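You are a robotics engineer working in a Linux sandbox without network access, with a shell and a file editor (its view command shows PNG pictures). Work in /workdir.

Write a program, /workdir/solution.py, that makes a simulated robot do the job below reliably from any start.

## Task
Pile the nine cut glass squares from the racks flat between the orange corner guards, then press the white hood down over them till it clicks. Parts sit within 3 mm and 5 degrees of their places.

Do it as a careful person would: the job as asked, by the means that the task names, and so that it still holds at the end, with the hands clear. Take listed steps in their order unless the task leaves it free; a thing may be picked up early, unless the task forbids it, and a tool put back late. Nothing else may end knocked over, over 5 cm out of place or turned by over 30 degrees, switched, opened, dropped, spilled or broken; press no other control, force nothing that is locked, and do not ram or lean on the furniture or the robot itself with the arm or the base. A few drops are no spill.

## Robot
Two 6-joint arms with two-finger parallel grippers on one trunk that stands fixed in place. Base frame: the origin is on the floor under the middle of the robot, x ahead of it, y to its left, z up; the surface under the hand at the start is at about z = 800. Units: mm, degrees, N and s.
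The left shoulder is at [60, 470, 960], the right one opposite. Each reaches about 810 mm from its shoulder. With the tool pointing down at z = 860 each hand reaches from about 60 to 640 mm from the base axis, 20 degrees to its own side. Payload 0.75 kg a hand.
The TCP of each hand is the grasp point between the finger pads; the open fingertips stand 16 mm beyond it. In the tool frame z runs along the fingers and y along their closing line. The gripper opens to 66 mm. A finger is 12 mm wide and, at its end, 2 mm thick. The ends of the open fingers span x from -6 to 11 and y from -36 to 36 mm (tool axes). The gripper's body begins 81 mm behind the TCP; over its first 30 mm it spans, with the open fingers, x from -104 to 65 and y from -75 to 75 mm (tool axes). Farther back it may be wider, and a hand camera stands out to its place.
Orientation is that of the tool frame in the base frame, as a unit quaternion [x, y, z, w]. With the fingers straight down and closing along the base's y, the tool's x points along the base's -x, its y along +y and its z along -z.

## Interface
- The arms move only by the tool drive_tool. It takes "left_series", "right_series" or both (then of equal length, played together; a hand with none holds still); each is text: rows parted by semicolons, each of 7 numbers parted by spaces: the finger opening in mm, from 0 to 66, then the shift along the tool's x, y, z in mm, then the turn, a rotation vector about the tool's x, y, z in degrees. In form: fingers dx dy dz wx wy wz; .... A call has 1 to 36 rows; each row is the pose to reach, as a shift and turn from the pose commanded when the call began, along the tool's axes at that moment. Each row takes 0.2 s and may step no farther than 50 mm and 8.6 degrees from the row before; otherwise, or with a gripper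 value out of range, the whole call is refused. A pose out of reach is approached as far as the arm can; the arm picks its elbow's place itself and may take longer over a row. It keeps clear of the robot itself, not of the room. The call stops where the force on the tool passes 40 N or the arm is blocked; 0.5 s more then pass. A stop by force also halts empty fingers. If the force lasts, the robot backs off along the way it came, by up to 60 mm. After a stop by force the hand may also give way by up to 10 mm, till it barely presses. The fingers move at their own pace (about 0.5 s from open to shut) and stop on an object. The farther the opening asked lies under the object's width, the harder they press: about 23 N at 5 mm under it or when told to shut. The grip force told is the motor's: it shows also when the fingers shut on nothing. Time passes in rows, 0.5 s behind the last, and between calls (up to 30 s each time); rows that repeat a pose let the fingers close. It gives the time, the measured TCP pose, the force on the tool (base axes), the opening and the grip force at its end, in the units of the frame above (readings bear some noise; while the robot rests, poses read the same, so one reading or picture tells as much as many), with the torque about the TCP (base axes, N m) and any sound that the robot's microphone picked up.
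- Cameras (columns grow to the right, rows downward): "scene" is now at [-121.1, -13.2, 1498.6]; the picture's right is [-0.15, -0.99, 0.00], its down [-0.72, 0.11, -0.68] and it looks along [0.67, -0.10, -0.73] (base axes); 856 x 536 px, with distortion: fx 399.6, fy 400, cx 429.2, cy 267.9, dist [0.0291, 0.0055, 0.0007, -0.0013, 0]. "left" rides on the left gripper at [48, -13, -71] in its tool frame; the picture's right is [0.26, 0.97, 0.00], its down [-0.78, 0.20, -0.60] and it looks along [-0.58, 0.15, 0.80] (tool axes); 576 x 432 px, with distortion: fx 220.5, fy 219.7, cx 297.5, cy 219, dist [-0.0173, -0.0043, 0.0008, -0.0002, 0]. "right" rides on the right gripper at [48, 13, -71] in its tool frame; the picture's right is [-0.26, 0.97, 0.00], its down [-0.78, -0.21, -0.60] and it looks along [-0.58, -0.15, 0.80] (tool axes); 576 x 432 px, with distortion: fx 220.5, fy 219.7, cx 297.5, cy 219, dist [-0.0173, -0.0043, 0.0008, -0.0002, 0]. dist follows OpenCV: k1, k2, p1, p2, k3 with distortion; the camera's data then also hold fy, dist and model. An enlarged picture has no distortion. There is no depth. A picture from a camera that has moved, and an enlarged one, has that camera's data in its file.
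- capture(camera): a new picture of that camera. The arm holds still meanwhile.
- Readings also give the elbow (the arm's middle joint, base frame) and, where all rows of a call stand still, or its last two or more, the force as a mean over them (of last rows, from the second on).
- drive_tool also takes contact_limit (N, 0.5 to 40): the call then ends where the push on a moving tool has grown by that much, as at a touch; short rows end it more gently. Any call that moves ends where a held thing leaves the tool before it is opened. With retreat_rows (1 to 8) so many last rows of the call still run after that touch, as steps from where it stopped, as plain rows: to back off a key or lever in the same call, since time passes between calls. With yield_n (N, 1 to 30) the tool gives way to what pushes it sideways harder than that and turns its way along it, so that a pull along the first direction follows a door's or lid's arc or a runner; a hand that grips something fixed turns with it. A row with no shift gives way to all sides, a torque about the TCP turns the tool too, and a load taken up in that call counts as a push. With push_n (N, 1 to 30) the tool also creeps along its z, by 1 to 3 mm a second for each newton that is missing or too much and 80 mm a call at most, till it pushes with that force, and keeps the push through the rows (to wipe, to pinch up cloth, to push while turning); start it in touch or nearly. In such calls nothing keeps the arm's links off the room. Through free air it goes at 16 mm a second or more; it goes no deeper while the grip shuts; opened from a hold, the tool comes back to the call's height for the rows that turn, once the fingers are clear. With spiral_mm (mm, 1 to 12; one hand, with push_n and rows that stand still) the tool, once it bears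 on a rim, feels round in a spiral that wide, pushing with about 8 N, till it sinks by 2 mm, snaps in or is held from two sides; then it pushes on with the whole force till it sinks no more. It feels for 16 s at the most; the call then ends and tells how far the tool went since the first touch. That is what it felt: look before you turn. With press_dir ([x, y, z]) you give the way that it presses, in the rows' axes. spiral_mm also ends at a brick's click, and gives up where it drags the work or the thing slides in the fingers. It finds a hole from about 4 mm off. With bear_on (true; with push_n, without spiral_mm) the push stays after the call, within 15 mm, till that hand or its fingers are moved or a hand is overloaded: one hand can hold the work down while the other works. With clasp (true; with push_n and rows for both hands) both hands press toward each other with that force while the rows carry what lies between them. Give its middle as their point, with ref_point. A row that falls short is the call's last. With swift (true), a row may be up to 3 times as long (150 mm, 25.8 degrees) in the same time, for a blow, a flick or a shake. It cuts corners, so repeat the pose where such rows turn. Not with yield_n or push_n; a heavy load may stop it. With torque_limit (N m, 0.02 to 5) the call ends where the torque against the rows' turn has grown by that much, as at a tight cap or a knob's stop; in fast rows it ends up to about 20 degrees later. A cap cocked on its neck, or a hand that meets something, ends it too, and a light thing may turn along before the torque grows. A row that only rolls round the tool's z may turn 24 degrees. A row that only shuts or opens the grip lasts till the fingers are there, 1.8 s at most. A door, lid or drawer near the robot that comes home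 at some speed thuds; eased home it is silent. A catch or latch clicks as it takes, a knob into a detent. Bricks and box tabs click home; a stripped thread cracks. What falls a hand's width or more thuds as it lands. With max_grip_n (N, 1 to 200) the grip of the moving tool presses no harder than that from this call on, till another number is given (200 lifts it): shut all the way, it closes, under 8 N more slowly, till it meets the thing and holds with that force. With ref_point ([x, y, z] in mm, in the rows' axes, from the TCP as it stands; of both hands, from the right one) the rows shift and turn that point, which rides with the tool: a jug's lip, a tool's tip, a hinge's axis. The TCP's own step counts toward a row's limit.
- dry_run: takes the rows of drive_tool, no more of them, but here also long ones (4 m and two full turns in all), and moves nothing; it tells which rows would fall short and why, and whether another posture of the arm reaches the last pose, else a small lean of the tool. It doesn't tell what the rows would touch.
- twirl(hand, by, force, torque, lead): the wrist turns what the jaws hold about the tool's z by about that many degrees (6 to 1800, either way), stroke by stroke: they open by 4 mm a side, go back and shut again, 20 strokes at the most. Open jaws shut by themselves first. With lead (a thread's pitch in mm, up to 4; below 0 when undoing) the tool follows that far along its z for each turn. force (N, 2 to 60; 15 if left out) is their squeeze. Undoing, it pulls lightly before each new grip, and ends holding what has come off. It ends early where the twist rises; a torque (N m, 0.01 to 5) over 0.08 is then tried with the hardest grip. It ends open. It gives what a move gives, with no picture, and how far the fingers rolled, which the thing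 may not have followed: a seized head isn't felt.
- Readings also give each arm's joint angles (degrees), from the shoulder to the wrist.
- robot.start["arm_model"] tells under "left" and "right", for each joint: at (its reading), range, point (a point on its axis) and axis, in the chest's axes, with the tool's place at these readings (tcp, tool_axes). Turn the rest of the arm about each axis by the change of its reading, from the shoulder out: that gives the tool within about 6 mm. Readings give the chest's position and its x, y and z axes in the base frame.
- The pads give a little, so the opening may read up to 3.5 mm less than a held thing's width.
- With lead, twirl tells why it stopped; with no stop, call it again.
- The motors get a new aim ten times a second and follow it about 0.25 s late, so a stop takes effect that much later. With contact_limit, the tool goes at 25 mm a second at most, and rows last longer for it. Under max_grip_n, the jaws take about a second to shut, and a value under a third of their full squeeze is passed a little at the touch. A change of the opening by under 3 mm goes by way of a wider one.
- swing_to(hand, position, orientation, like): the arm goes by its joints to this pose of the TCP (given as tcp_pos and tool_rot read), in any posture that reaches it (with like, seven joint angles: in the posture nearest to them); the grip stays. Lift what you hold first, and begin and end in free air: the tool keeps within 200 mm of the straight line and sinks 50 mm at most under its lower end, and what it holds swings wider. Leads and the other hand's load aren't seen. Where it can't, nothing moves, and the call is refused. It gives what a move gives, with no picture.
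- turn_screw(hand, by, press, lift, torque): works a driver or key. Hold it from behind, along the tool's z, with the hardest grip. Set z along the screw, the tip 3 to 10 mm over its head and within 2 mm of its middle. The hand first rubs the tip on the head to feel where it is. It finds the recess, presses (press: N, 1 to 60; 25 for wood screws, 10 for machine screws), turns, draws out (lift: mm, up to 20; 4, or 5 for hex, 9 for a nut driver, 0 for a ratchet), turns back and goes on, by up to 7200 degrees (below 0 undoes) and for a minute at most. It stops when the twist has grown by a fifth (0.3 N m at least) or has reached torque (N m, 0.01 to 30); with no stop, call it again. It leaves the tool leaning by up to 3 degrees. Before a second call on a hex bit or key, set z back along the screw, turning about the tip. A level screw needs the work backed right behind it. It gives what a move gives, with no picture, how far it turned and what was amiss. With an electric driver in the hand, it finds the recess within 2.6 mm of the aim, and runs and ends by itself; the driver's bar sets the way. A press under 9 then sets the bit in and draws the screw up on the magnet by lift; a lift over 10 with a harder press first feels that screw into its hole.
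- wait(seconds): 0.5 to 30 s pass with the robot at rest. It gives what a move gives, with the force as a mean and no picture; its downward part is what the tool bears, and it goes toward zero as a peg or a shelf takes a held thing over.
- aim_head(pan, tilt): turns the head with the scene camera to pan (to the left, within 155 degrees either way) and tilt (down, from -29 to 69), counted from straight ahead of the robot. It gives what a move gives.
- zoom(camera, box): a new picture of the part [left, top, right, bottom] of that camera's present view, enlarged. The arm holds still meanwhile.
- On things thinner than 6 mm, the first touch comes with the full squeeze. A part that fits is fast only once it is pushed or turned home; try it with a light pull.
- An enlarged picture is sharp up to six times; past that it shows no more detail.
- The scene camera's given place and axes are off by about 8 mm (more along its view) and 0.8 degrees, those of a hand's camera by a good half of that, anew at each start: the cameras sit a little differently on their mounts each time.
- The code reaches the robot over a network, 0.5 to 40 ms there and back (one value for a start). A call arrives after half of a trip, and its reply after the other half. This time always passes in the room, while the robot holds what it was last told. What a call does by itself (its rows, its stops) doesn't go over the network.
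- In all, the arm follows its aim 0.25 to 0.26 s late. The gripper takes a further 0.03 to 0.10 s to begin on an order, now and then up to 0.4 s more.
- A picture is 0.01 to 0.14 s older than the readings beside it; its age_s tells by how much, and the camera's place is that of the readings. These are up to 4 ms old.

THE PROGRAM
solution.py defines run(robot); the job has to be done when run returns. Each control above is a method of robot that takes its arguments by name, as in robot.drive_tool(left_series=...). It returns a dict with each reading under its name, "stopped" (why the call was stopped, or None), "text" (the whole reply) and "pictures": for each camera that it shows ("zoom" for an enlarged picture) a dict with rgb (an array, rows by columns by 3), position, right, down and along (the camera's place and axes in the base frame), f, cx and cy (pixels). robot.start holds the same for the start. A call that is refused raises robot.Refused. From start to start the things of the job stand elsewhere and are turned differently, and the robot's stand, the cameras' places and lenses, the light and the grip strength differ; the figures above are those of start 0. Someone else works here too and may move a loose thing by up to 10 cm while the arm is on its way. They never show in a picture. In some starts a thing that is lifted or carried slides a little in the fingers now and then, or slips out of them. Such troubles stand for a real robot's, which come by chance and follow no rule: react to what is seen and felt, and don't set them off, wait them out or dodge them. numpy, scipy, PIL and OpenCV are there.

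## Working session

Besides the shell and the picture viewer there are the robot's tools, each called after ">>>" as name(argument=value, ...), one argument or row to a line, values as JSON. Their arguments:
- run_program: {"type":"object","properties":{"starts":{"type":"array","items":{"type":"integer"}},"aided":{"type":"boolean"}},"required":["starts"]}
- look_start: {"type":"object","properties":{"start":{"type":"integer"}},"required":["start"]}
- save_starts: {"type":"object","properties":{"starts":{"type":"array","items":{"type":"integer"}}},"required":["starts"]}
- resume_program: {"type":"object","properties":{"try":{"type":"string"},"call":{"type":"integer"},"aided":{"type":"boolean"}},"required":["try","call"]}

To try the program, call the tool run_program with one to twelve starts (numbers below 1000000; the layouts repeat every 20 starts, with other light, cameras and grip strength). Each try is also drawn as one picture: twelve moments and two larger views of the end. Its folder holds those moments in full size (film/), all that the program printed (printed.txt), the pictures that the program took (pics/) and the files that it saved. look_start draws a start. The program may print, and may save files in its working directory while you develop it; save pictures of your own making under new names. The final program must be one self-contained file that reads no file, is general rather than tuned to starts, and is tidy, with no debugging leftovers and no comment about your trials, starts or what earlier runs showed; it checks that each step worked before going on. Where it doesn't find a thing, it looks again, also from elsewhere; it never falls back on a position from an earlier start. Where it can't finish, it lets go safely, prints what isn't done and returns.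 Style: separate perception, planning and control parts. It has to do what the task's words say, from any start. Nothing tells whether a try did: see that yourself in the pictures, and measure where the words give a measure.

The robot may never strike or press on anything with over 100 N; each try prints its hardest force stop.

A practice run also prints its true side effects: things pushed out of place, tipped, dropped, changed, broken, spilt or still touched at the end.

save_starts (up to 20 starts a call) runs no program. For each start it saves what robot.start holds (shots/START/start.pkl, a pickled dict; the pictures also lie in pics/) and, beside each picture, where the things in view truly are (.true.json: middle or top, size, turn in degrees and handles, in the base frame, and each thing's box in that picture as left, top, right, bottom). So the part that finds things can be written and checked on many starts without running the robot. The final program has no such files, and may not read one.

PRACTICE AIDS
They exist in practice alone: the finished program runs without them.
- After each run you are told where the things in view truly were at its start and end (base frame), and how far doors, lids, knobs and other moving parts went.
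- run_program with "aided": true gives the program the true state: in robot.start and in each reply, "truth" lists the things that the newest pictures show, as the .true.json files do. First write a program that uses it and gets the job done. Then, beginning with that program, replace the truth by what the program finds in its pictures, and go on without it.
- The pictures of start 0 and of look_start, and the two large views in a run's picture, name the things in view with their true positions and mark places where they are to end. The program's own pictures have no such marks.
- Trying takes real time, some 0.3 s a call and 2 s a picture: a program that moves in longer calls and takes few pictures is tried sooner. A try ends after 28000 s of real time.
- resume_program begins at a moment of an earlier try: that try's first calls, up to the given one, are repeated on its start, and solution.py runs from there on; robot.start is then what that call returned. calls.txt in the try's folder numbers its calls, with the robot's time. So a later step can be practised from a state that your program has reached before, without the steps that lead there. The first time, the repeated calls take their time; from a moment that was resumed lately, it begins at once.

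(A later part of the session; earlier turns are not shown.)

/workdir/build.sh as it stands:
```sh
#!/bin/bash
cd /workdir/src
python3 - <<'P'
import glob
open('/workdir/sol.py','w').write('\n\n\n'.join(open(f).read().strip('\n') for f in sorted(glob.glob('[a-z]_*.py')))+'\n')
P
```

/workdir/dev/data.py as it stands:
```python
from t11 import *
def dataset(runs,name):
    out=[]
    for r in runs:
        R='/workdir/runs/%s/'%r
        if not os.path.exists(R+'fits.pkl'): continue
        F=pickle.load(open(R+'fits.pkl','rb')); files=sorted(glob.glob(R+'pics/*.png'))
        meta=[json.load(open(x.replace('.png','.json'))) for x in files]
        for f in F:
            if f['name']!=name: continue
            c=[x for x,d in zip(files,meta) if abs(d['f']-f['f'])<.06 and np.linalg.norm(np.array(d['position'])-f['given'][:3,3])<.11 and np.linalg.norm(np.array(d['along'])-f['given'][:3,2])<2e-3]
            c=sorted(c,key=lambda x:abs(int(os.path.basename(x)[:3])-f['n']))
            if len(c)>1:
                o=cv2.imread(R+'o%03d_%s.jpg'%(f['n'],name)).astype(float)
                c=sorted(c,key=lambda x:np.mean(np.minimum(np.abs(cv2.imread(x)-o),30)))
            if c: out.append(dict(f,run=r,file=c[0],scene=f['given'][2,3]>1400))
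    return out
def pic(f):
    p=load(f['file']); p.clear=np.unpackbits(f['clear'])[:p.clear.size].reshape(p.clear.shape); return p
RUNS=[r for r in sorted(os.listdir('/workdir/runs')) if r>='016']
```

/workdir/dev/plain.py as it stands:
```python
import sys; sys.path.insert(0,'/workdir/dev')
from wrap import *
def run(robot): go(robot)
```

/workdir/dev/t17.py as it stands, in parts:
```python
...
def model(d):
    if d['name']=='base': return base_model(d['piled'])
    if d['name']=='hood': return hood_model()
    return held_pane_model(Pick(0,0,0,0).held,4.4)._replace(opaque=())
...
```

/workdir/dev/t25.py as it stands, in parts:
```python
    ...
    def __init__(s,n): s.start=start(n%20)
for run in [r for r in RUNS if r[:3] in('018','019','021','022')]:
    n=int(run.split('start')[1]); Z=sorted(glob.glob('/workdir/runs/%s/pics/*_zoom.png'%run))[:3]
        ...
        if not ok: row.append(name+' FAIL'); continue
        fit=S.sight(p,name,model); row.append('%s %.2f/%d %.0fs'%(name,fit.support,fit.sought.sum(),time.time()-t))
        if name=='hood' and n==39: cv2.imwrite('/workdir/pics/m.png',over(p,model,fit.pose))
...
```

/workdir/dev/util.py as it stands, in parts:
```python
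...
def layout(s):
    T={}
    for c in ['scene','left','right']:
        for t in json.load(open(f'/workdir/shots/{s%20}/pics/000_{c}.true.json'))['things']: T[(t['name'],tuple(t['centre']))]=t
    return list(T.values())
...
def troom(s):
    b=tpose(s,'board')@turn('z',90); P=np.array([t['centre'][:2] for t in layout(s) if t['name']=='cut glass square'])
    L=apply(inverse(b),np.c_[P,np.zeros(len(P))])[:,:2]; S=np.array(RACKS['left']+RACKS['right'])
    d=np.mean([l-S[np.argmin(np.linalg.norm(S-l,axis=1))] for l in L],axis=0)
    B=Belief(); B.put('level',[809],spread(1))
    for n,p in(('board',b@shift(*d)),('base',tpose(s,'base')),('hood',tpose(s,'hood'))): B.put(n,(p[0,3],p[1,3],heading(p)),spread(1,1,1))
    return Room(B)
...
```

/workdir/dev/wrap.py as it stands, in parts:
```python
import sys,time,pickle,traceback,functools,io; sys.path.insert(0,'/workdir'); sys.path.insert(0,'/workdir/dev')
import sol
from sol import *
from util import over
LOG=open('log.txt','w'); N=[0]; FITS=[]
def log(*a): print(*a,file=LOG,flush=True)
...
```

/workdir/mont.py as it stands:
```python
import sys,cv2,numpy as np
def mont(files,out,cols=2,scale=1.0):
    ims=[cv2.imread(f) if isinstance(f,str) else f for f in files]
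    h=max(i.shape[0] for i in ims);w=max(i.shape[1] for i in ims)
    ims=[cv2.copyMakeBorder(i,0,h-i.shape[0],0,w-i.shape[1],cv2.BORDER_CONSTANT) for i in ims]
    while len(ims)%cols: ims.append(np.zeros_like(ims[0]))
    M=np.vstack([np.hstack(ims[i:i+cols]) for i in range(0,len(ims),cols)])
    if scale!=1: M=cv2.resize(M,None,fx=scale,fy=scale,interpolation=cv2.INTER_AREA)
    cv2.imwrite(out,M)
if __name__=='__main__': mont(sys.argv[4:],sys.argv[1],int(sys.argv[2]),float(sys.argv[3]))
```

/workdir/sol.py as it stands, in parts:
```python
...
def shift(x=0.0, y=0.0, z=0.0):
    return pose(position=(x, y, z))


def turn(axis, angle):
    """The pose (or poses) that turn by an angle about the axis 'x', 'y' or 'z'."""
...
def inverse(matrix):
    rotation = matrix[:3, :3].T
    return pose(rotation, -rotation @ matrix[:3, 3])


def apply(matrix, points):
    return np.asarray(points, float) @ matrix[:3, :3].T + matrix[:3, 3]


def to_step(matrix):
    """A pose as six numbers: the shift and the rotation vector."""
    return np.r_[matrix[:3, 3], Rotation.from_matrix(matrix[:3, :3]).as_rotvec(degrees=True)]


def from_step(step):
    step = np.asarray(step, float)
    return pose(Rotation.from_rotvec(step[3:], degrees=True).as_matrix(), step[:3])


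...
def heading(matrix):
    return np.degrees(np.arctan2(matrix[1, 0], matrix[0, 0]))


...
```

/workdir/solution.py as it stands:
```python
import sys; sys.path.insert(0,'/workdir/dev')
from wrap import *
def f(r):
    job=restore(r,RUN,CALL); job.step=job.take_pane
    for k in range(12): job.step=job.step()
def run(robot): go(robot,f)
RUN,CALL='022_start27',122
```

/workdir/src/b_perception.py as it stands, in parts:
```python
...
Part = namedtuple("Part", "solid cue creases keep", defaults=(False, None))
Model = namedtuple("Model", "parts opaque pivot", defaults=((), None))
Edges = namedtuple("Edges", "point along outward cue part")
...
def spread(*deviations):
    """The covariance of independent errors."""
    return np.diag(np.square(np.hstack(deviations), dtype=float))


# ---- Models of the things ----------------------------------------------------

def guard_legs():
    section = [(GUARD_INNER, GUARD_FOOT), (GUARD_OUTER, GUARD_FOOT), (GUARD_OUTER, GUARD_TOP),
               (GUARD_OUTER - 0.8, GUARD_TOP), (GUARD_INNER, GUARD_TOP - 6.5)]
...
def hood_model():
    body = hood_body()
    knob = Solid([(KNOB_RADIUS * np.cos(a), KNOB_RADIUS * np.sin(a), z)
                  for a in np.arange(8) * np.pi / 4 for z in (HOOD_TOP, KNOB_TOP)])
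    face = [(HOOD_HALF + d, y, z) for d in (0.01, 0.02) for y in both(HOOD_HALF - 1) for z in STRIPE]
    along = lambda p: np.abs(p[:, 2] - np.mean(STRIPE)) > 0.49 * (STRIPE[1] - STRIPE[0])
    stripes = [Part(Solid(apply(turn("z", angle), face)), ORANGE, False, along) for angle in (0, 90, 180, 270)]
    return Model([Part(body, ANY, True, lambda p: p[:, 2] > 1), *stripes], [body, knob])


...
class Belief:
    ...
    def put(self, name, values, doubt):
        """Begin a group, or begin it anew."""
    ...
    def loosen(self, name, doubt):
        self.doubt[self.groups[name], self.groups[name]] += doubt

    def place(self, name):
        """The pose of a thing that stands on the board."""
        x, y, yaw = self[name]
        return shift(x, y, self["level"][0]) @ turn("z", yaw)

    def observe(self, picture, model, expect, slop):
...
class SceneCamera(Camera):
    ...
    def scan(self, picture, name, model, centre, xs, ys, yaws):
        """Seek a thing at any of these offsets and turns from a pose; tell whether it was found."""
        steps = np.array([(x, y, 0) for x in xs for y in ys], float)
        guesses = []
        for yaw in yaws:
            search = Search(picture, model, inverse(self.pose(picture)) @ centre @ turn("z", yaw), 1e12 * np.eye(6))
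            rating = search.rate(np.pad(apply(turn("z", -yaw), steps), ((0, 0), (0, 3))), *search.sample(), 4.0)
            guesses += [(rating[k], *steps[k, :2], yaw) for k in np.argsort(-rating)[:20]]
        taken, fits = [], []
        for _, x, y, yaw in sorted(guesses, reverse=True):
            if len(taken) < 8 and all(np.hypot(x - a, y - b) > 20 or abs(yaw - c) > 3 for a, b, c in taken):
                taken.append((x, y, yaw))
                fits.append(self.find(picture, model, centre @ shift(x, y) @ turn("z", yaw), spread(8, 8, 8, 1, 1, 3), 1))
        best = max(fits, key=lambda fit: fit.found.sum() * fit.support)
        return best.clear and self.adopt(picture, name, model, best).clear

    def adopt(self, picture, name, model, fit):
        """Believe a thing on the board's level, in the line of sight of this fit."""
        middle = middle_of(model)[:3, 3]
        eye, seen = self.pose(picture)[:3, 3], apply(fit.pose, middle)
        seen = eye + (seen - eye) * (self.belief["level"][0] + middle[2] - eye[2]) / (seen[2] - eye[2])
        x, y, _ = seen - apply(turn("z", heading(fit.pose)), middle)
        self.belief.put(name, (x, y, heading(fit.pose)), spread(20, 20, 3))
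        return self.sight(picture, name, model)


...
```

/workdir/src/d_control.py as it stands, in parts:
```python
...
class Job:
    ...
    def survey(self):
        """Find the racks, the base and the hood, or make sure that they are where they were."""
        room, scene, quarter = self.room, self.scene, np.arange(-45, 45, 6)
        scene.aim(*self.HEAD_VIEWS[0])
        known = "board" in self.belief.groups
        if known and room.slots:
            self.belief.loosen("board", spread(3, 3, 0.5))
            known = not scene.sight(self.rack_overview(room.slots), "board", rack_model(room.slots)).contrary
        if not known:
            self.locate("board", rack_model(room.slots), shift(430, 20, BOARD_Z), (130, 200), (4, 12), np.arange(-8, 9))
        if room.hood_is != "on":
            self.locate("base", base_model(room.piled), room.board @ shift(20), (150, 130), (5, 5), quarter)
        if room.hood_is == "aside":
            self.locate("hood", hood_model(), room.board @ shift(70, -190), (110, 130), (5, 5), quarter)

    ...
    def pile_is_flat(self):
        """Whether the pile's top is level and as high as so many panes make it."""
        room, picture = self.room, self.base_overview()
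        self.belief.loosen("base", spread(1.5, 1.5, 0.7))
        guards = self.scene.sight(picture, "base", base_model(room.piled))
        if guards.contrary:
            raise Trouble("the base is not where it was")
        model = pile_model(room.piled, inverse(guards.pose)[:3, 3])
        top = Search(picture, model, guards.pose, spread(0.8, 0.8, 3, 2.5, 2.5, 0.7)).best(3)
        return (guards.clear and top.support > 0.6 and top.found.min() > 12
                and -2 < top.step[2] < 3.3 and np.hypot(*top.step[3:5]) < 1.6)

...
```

```bash
cd /workdir/dev && python3 - <<'P'
from util import *
for s in range(20):
    L=layout(s); r=troom(s)
    h=[t for t in L if 'hood' in t['name']][0]; b=[t for t in L if 'base' in t['name']][0]
    print(s,'hood',h['centre'],h['yaw'],'tilt',h['tilt'],h['foot_top_z'],'in board',apply(inverse(r.board),h['centre'])[:2],'| base tilt',b['tilt'],apply(inverse(r.board),b['centre'])[:2])
P
```

```text
0 hood [461.0, -233.0, 855.0] 150.0 tilt 0 [809.0, 900.0] in board [  78.   -176.33] | base tilt 0 [53.   45.67]
1 hood [557.0, -116.0, 855.0] -90.0 tilt 0 [809.0, 900.0] in board [  75.67 -194.89] | base tilt 0 [-25.33  28.11]
2 hood [513.0, -265.0, 855.0] -90.0 tilt 0 [809.0, 900.0] in board [  75. -195.] | base tilt 0 [ 27. -22.]
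3 hood [454.0, -68.0, 855.0] -91.0 tilt 0 [809.0, 900.0] in board [  72.93 -195.64] | base tilt 0 [-23.79  16.71]
4 hood [459.0, -308.0, 855.0] -106.0 tilt 0 [809.0, 900.0] in board [  72.32 -221.66] | base tilt 0 [74.44 14.34]
5 hood [563.0, -91.0, 855.0] -89.0 tilt 0 [809.0, 900.0] in board [  73.78 -195.35] | base tilt 0 [16.43 14.68]
6 hood [451.0, -211.0, 855.0] -90.0 tilt 0 [809.0, 900.0] in board [  77.67 -194.56] | base tilt 0 [ 35.67 -26.56]
7 hood [465.0, -227.0, 855.0] 138.0 tilt 0 [809.0, 900.0] in board [  83.52 -204.1 ] | base tilt 0 [23.24 31.94]
8 hood [462.0, -210.0, 855.0] -91.0 tilt 0 [809.0, 900.0] in board [  74.92 -195.27] | base tilt 0 [-39.12 -22.23]
9 hood [553.0, -31.0, 855.0] 163.0 tilt 0 [809.0, 900.0] in board [  69.8  -164.77] | base tilt 0 [80.09 27.7 ]
10 hood [520.0, -255.0, 855.0] 129.0 tilt 0 [809.0, 900.0] in board [  91.81 -202.81] | base tilt 0 [-49.93  16.38]
11 hood [456.0, -117.0, 855.0] 14.0 tilt 0 [809.0, 900.0] in board [  77. -179.] | base tilt 0 [-22.  16.]
12 hood [552.0, -74.0, 855.0] -89.0 tilt 0 [809.0, 900.0] in board [  73.1  -195.67] | base tilt 0 [44.46 -3.14]
13 hood [453.0, -106.0, 855.0] 61.0 tilt 0 [809.0, 900.0] in board [  71.23 -149.96] | base tilt 0 [-51.69  27.21]
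14 hood [461.0, -204.0, 855.0] -90.0 tilt 0 [809.0, 900.0] in board [  73.67 -195.67] | base tilt 0 [-53.33 -40.67]
15 hood [442.0, -125.0, 855.0] -12.0 tilt 0 [809.0, 900.0] in board [  63.79 -219.84] | base tilt 0 [-47.33   3.13]
16 hood [452.0, -260.0, 855.0] -78.0 tilt 0 [809.0, 900.0] in board [  77. -240.] | base tilt 0 [88. 54.]
17 hood [452.0, -234.0, 855.0] 42.0 tilt 0 [809.0, 900.0] in board [  79.27 -224.45] | base tilt 0 [33.24  3.39]
18 hood [556.0, -240.0, 855.0] -117.0 tilt 0 [809.0, 900.0] in board [  90.   -159.33] | base tilt 0 [111.    49.67]
19 hood [515.0, -251.0, 854.0] 88.0 tilt 6 [800.0, 908.0] in board [  94.   -212.89] | base tilt 0 [45.    2.11]
```

View /workdir/runs/022_start39/pics/011_zoom.png

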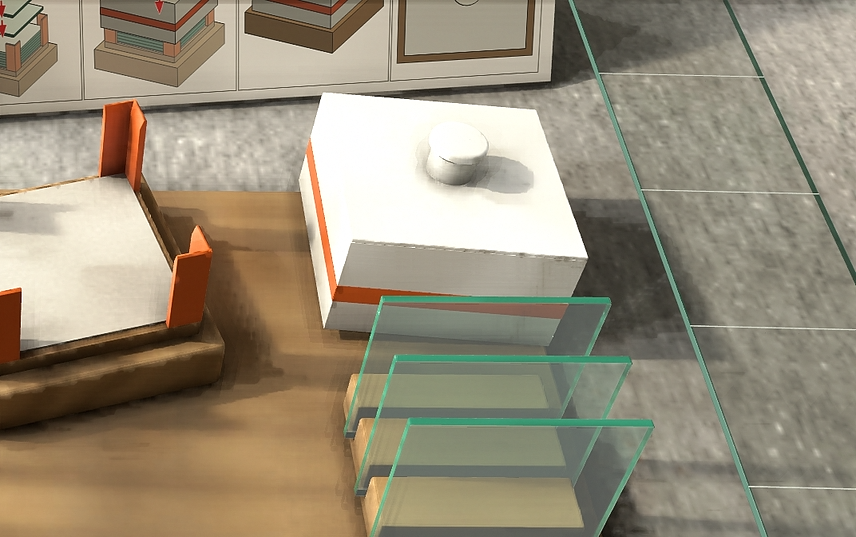

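```bash
cd /workdir && grep -n "belief.put\|belief.loosen\|B.put\|\.place(" src/*.py dev/util.py dev/wrap.py dev/data.py && python3 - <<'P'
import re
p='src/b_perception.py'; s=open(p).read()
s=s.replace('''Model = namedtuple("Model", "parts opaque pivot", defaults=((), None))''','''Model = namedtuple("Model", "parts opaque pivot may_lean", defaults=((), None, False))''')
s=s.replace('''    return np.diag(np.square(np.hstack(deviations), dtype=float))
''','''    return np.diag(np.square(np.hstack(deviations), dtype=float))


def adrift(far, angle, may_lean=False):
    """The doubt about a thing that may have shifted and turned on the board, and perhaps leans over its edge."""
    return spread(far, far, [3.0 if may_lean else 0.01] * 3, angle)
''')
s=s.replace('''[body, knob])
''','''[body, knob], may_lean=True)
''')
s=s.replace('''        x, y, yaw = self[name]
        return shift(x, y, self["level"][0]) @ turn("z", yaw)
''','''        return shift(z=self["level"][0]) @ from_step(self[name])
''')
s=s.replace('''        taken, fits = [], []
''','''        taken, fits, doubt = [], [], adrift(8, 3, model.may_lean) + spread(0, 0, 8, 1, 1, 0)
''')
s=s.replace('''turn("z", yaw), spread(8, 8, 8, 1, 1, 3), 1))''','''turn("z", yaw), doubt, 1))''')
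s=s.replace('''        x, y, _ = seen - apply(turn("z", heading(fit.pose)), middle)
        self.belief.put(name, (x, y, heading(fit.pose)), spread(20, 20, 3))
''','''        spin = to_step(fit.pose)[3:] * (model.may_lean, model.may_lean, 1)
        x, y, _ = seen - apply(from_step((0, 0, 0, *spin)), middle)
        self.belief.put(name, (x, y, 0, *spin), adrift(20, 3, model.may_lean))
''')
open(p,'w').write(s)
p='src/d_control.py'; s=open(p).read()
s=s.replace('loosen("board", spread(3, 3, 0.5))','loosen("board", adrift(3, 0.5))').replace('loosen("base", spread(1.5, 1.5, 0.7))','loosen("base", adrift(1.5, 0.7))')
open(p,'w').write(s)
p='dev/util.py'; s=open(p).read()
s=s.replace("B.put(n,(p[0,3],p[1,3],heading(p)),spread(1,1,1))","B.put(n,(p[0,3],p[1,3],0,0,0,heading(p)),adrift(1,1))")
s=s.replace("import sol\nfrom sol import *\n","import sol\nfrom sol import *\ndef heading(m): return np.degrees(np.arctan2(m[1,0],m[0,0]))\n")
open(p,'w').write(s)
p='dev/wrap.py'; s=open(p).read()
s=s.replace("from util import over","from util import over,heading")
open(p,'w').write(s)
P
grep -n "heading" src/*.py; ./build.sh
sed -i "s/row.append('%s %.2f\/%d %.0fs'%(name,fit.support,fit.sought.sum(),time.time()-t))/row.append('%s %.2f\/%d %.0fs'%(name,fit.support,fit.sought.sum(),time.time()-t)+(' lean %s'%B[name][2:5].round(1) if name=='hood' else ''))/; s/for run in \[r for r in RUNS if/for run in [r for r in RUNS[::-1] if/" dev/t25.py; cd dev; timeout 570 python3 t25.py
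```

```text
src/b_perception.py:409:        belief.put((name, "mount"), np.zeros(6), mount_doubt)
src/b_perception.py:431:        return self.belief.observe(picture, model, lambda: inverse(self.pose(picture)) @ self.belief.place(name), self.SLOP)
src/b_perception.py:475:        self.belief.put(name, (x, y, heading(fit.pose)), spread(20, 20, 3))
src/b_perception.py:486:        belief.put((hand, "joints"), np.zeros(6), spread(1.5, 1.2, 1.2, 3.0, 2.5, 2.5))
src/b_perception.py:510:        self.belief.loosen((self.name, "joints"), spread([0.04] * 6))
src/c_planning.py:25:    board = property(lambda self: self.belief.place("board"))
src/c_planning.py:26:    base = property(lambda self: self.belief.place("base"))
src/c_planning.py:27:    hood = property(lambda self: self.base @ shift(z=PLINTH_TOP) if self.hood_is == "on" else self.belief.place("hood"))
src/d_control.py:141:        self.belief.put("level", [BOARD_Z], spread(1.5))
src/d_control.py:225:            self.belief.loosen("board", spread(3, 3, 0.5))
src/d_control.py:305:        self.belief.loosen("base", spread(1.5, 1.5, 0.7))
src/d_control.py:568:        self.belief.loosen((arm.hand, "joints"), spread([0.3] * 6))
dev/util.py:58:    B=Belief(); B.put('level',[809],spread(1))
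dev/util.py:59:    for n,p in(('board',b@shift(*d)),('base',tpose(s,'base')),('hood',tpose(s,'hood'))): B.put(n,(p[0,3],p[1,3],heading(p)),spread(1,1,1))
src/a_geometry.py:71:def heading(matrix):
022_start39 | board 0.97/384 6s | base 0.92/193 5s | hood 0.87/350 5s lean [0.9 4.  4.3]
022_start36 | board 0.96/397 5s | base 0.92/187 5s | hood 0.92/394 6s lean [-1.2  0.3 -0.1]
022_start35 | board 0.94/400 7s | base 0.95/187 5s | hood 0.93/256 5s lean [0.8 0.1 0.8]
022_start33 | board 0.97/396 7s | base 0.90/200 5s | hood 0.87/372 5s lean [0.3 0.1 0.8]
022_start32 | board 0.87/368 6s | base 0.89/202 4s | hood 0.80/383 4s lean [-0.7 -0.2 -0.2]
022_start30 | board 0.92/379 5s | base 0.93/214 4s | hood 0.87/381 4s lean [0.6 0.2 0.8]
022_start27 | board 0.96/390 5s | base 0.91/184 4s | hood 0.86/370 4s lean [0.6 0.3 0.7]
022_start25 | board 0.88/362 5s | base 0.95/210 5s | hood 0.80/372 5s lean [ 1.1  0.1 -0. ]
022_start24 | board 0.92/401 6s | base 0.90/189 5s | hood 0.90/370 4s lean [-0.1  0.3  0.2]
022_start23 | board 0.86/401 5s | base 0.89/187 4s | hood 0.93/324 4s lean [ 2.6 -0.5  0.6]
022_start21 | board 0.96/364 5s | base 0.94/208 4s | hood 0.90/384 4s lean [0.6 0.2 0.3]
022_start20 | board 0.96/390 4s | base 0.93/195 4s | hood 0.78/384 4s lean [0.3 0.6 0.8]
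021_start9 | board 0.82/360 5s | base 0.94/199 4s | hood 0.89/331 4s lean [1.6 0.3 0.1]
021_start2 | board 0.91/375 5s | base 0.94/194 4s | hood 0.96/426 5s lean [-1.   0.3  0.1]
021_start18 | board 0.95/372 5s | base 0.91/215 4s | hood 0.76/399 5s lean [-0.9  0.7  0.2]
019_start9 | board 0.79/359 5s | base 0.95/202 4s | hood 0.88/328 4s lean [1.9 0.3 0.2]
019_start5 | board 0.82/368 5s | base 0.94/218 4s | hood 0.86/338 4s lean [-1.5  0.6 -0.8]
019_start2 | board 0.91/376 4s | base 0.94/194 4s | hood 0.95/426 4s lean [-1.1  0.3  0.1]
019_start18 | board 0.94/372 5s | base 0.89/215 4s | hood 0.76/401 4s lean [-0.8  0.7  0.2]
018_start8 | board 0.95/406 5s | base 0.93/186 4s | hood 0.89/417 4s lean [0.5 0.  0.2]
018_start2 | board 0.94/376 5s | base 0.93/198 4s | hood 0.95/424 4s lean [-1.2  0.4  0.1]
```

```bash
cd /workdir && python3 - <<'P'
p='src/a_geometry.py'; s=open(p).read()
s=s.replace('''def heading(matrix):
    return np.degrees(np.arctan2(matrix[1, 0], matrix[0, 0]))


''','')
open(p,'w').write(s)
P
./build.sh; cp dev/plain.py solution.py; cat dev/brief.py dev/show.sh
```

```text
import sys,re
for run in sys.argv[1:]:
    print('==',run); out=[]
    for l in open('/workdir/runs/%s/log.txt'%run):
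        w=l.split()
        if len(w)<2 or not w[0].isdigit(): 
            continue
        num=lambda s:[float(x) for x in re.search(r'\[([^\]]*)\]',s).group(1).split()]
        if w[1]=='PICK': print(' '.join(out)); out=[w[0],'#'+w[2],w[3][0],re.sub(r'\.0|[() ]','',l[l.index('('):l.rindex(')')])]
        elif w[1]=='LAY': out.append('L'+','.join(re.findall(r'=(-?\d+)',l)))
        elif w[1]=='COVER': out.append('C'+','.join(re.findall(r'=(-?\d+)',l)))
        elif w[1]=='contact': o=num(l); out.append('%.0f'%o[2] if max(abs(o[0]),abs(o[1]))<3 else '(%.0f,%.0f,%.0f)'%tuple(o))
        elif w[1]=='held':
            o=num(l)
            if max(map(abs,o[:3]))>3.5 or max(map(abs,o[3:]))>2.5: out.append('%s:HELD%s'%(w[0],[round(x) for x in o]))
        elif w[1]=='pile':
            o=num(l); out.append('pile(%.1f,%s)'%(o[2],re.search(r'sup (\S+)',l).group(1)))
        elif w[1] in('base','hood','rack','pane'):
            o=num(l); s=re.search(r'sup (\S+)/(\d+)',l)
            if float(s.group(1))<0.66 and int(s.group(2))>0: out.append('%s:%s?%s/%s'%(w[0],w[1],s.group(1),s.group(2)))
            elif w[1]=='base' and int(w[0])>30 and max(abs(o[0]),abs(o[1]))>2.5: out.append('%s:base%s'%(w[0],[round(x) for x in o[:2]]))
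        elif w[1]=='SAID' or 'STOP' in l or 'heard' in l: out.append('<%s>'%l.strip()[:70].replace('SAID ',''))
    print(' '.join(out))
#!/bin/bash
# show.sh run from to
awk -v a=$2 -v b=$3 '$1+0>=a && $1+0<=b && $1 ~ /^[0-9]+$/' /workdir/runs/$1/log.txt | grep -v -e ' grip 24' -e ' grip 66' | sed -e 's/prior.*//' -e 's/contact move, //' -e 's/held change/held/' | cut -c1-125
```

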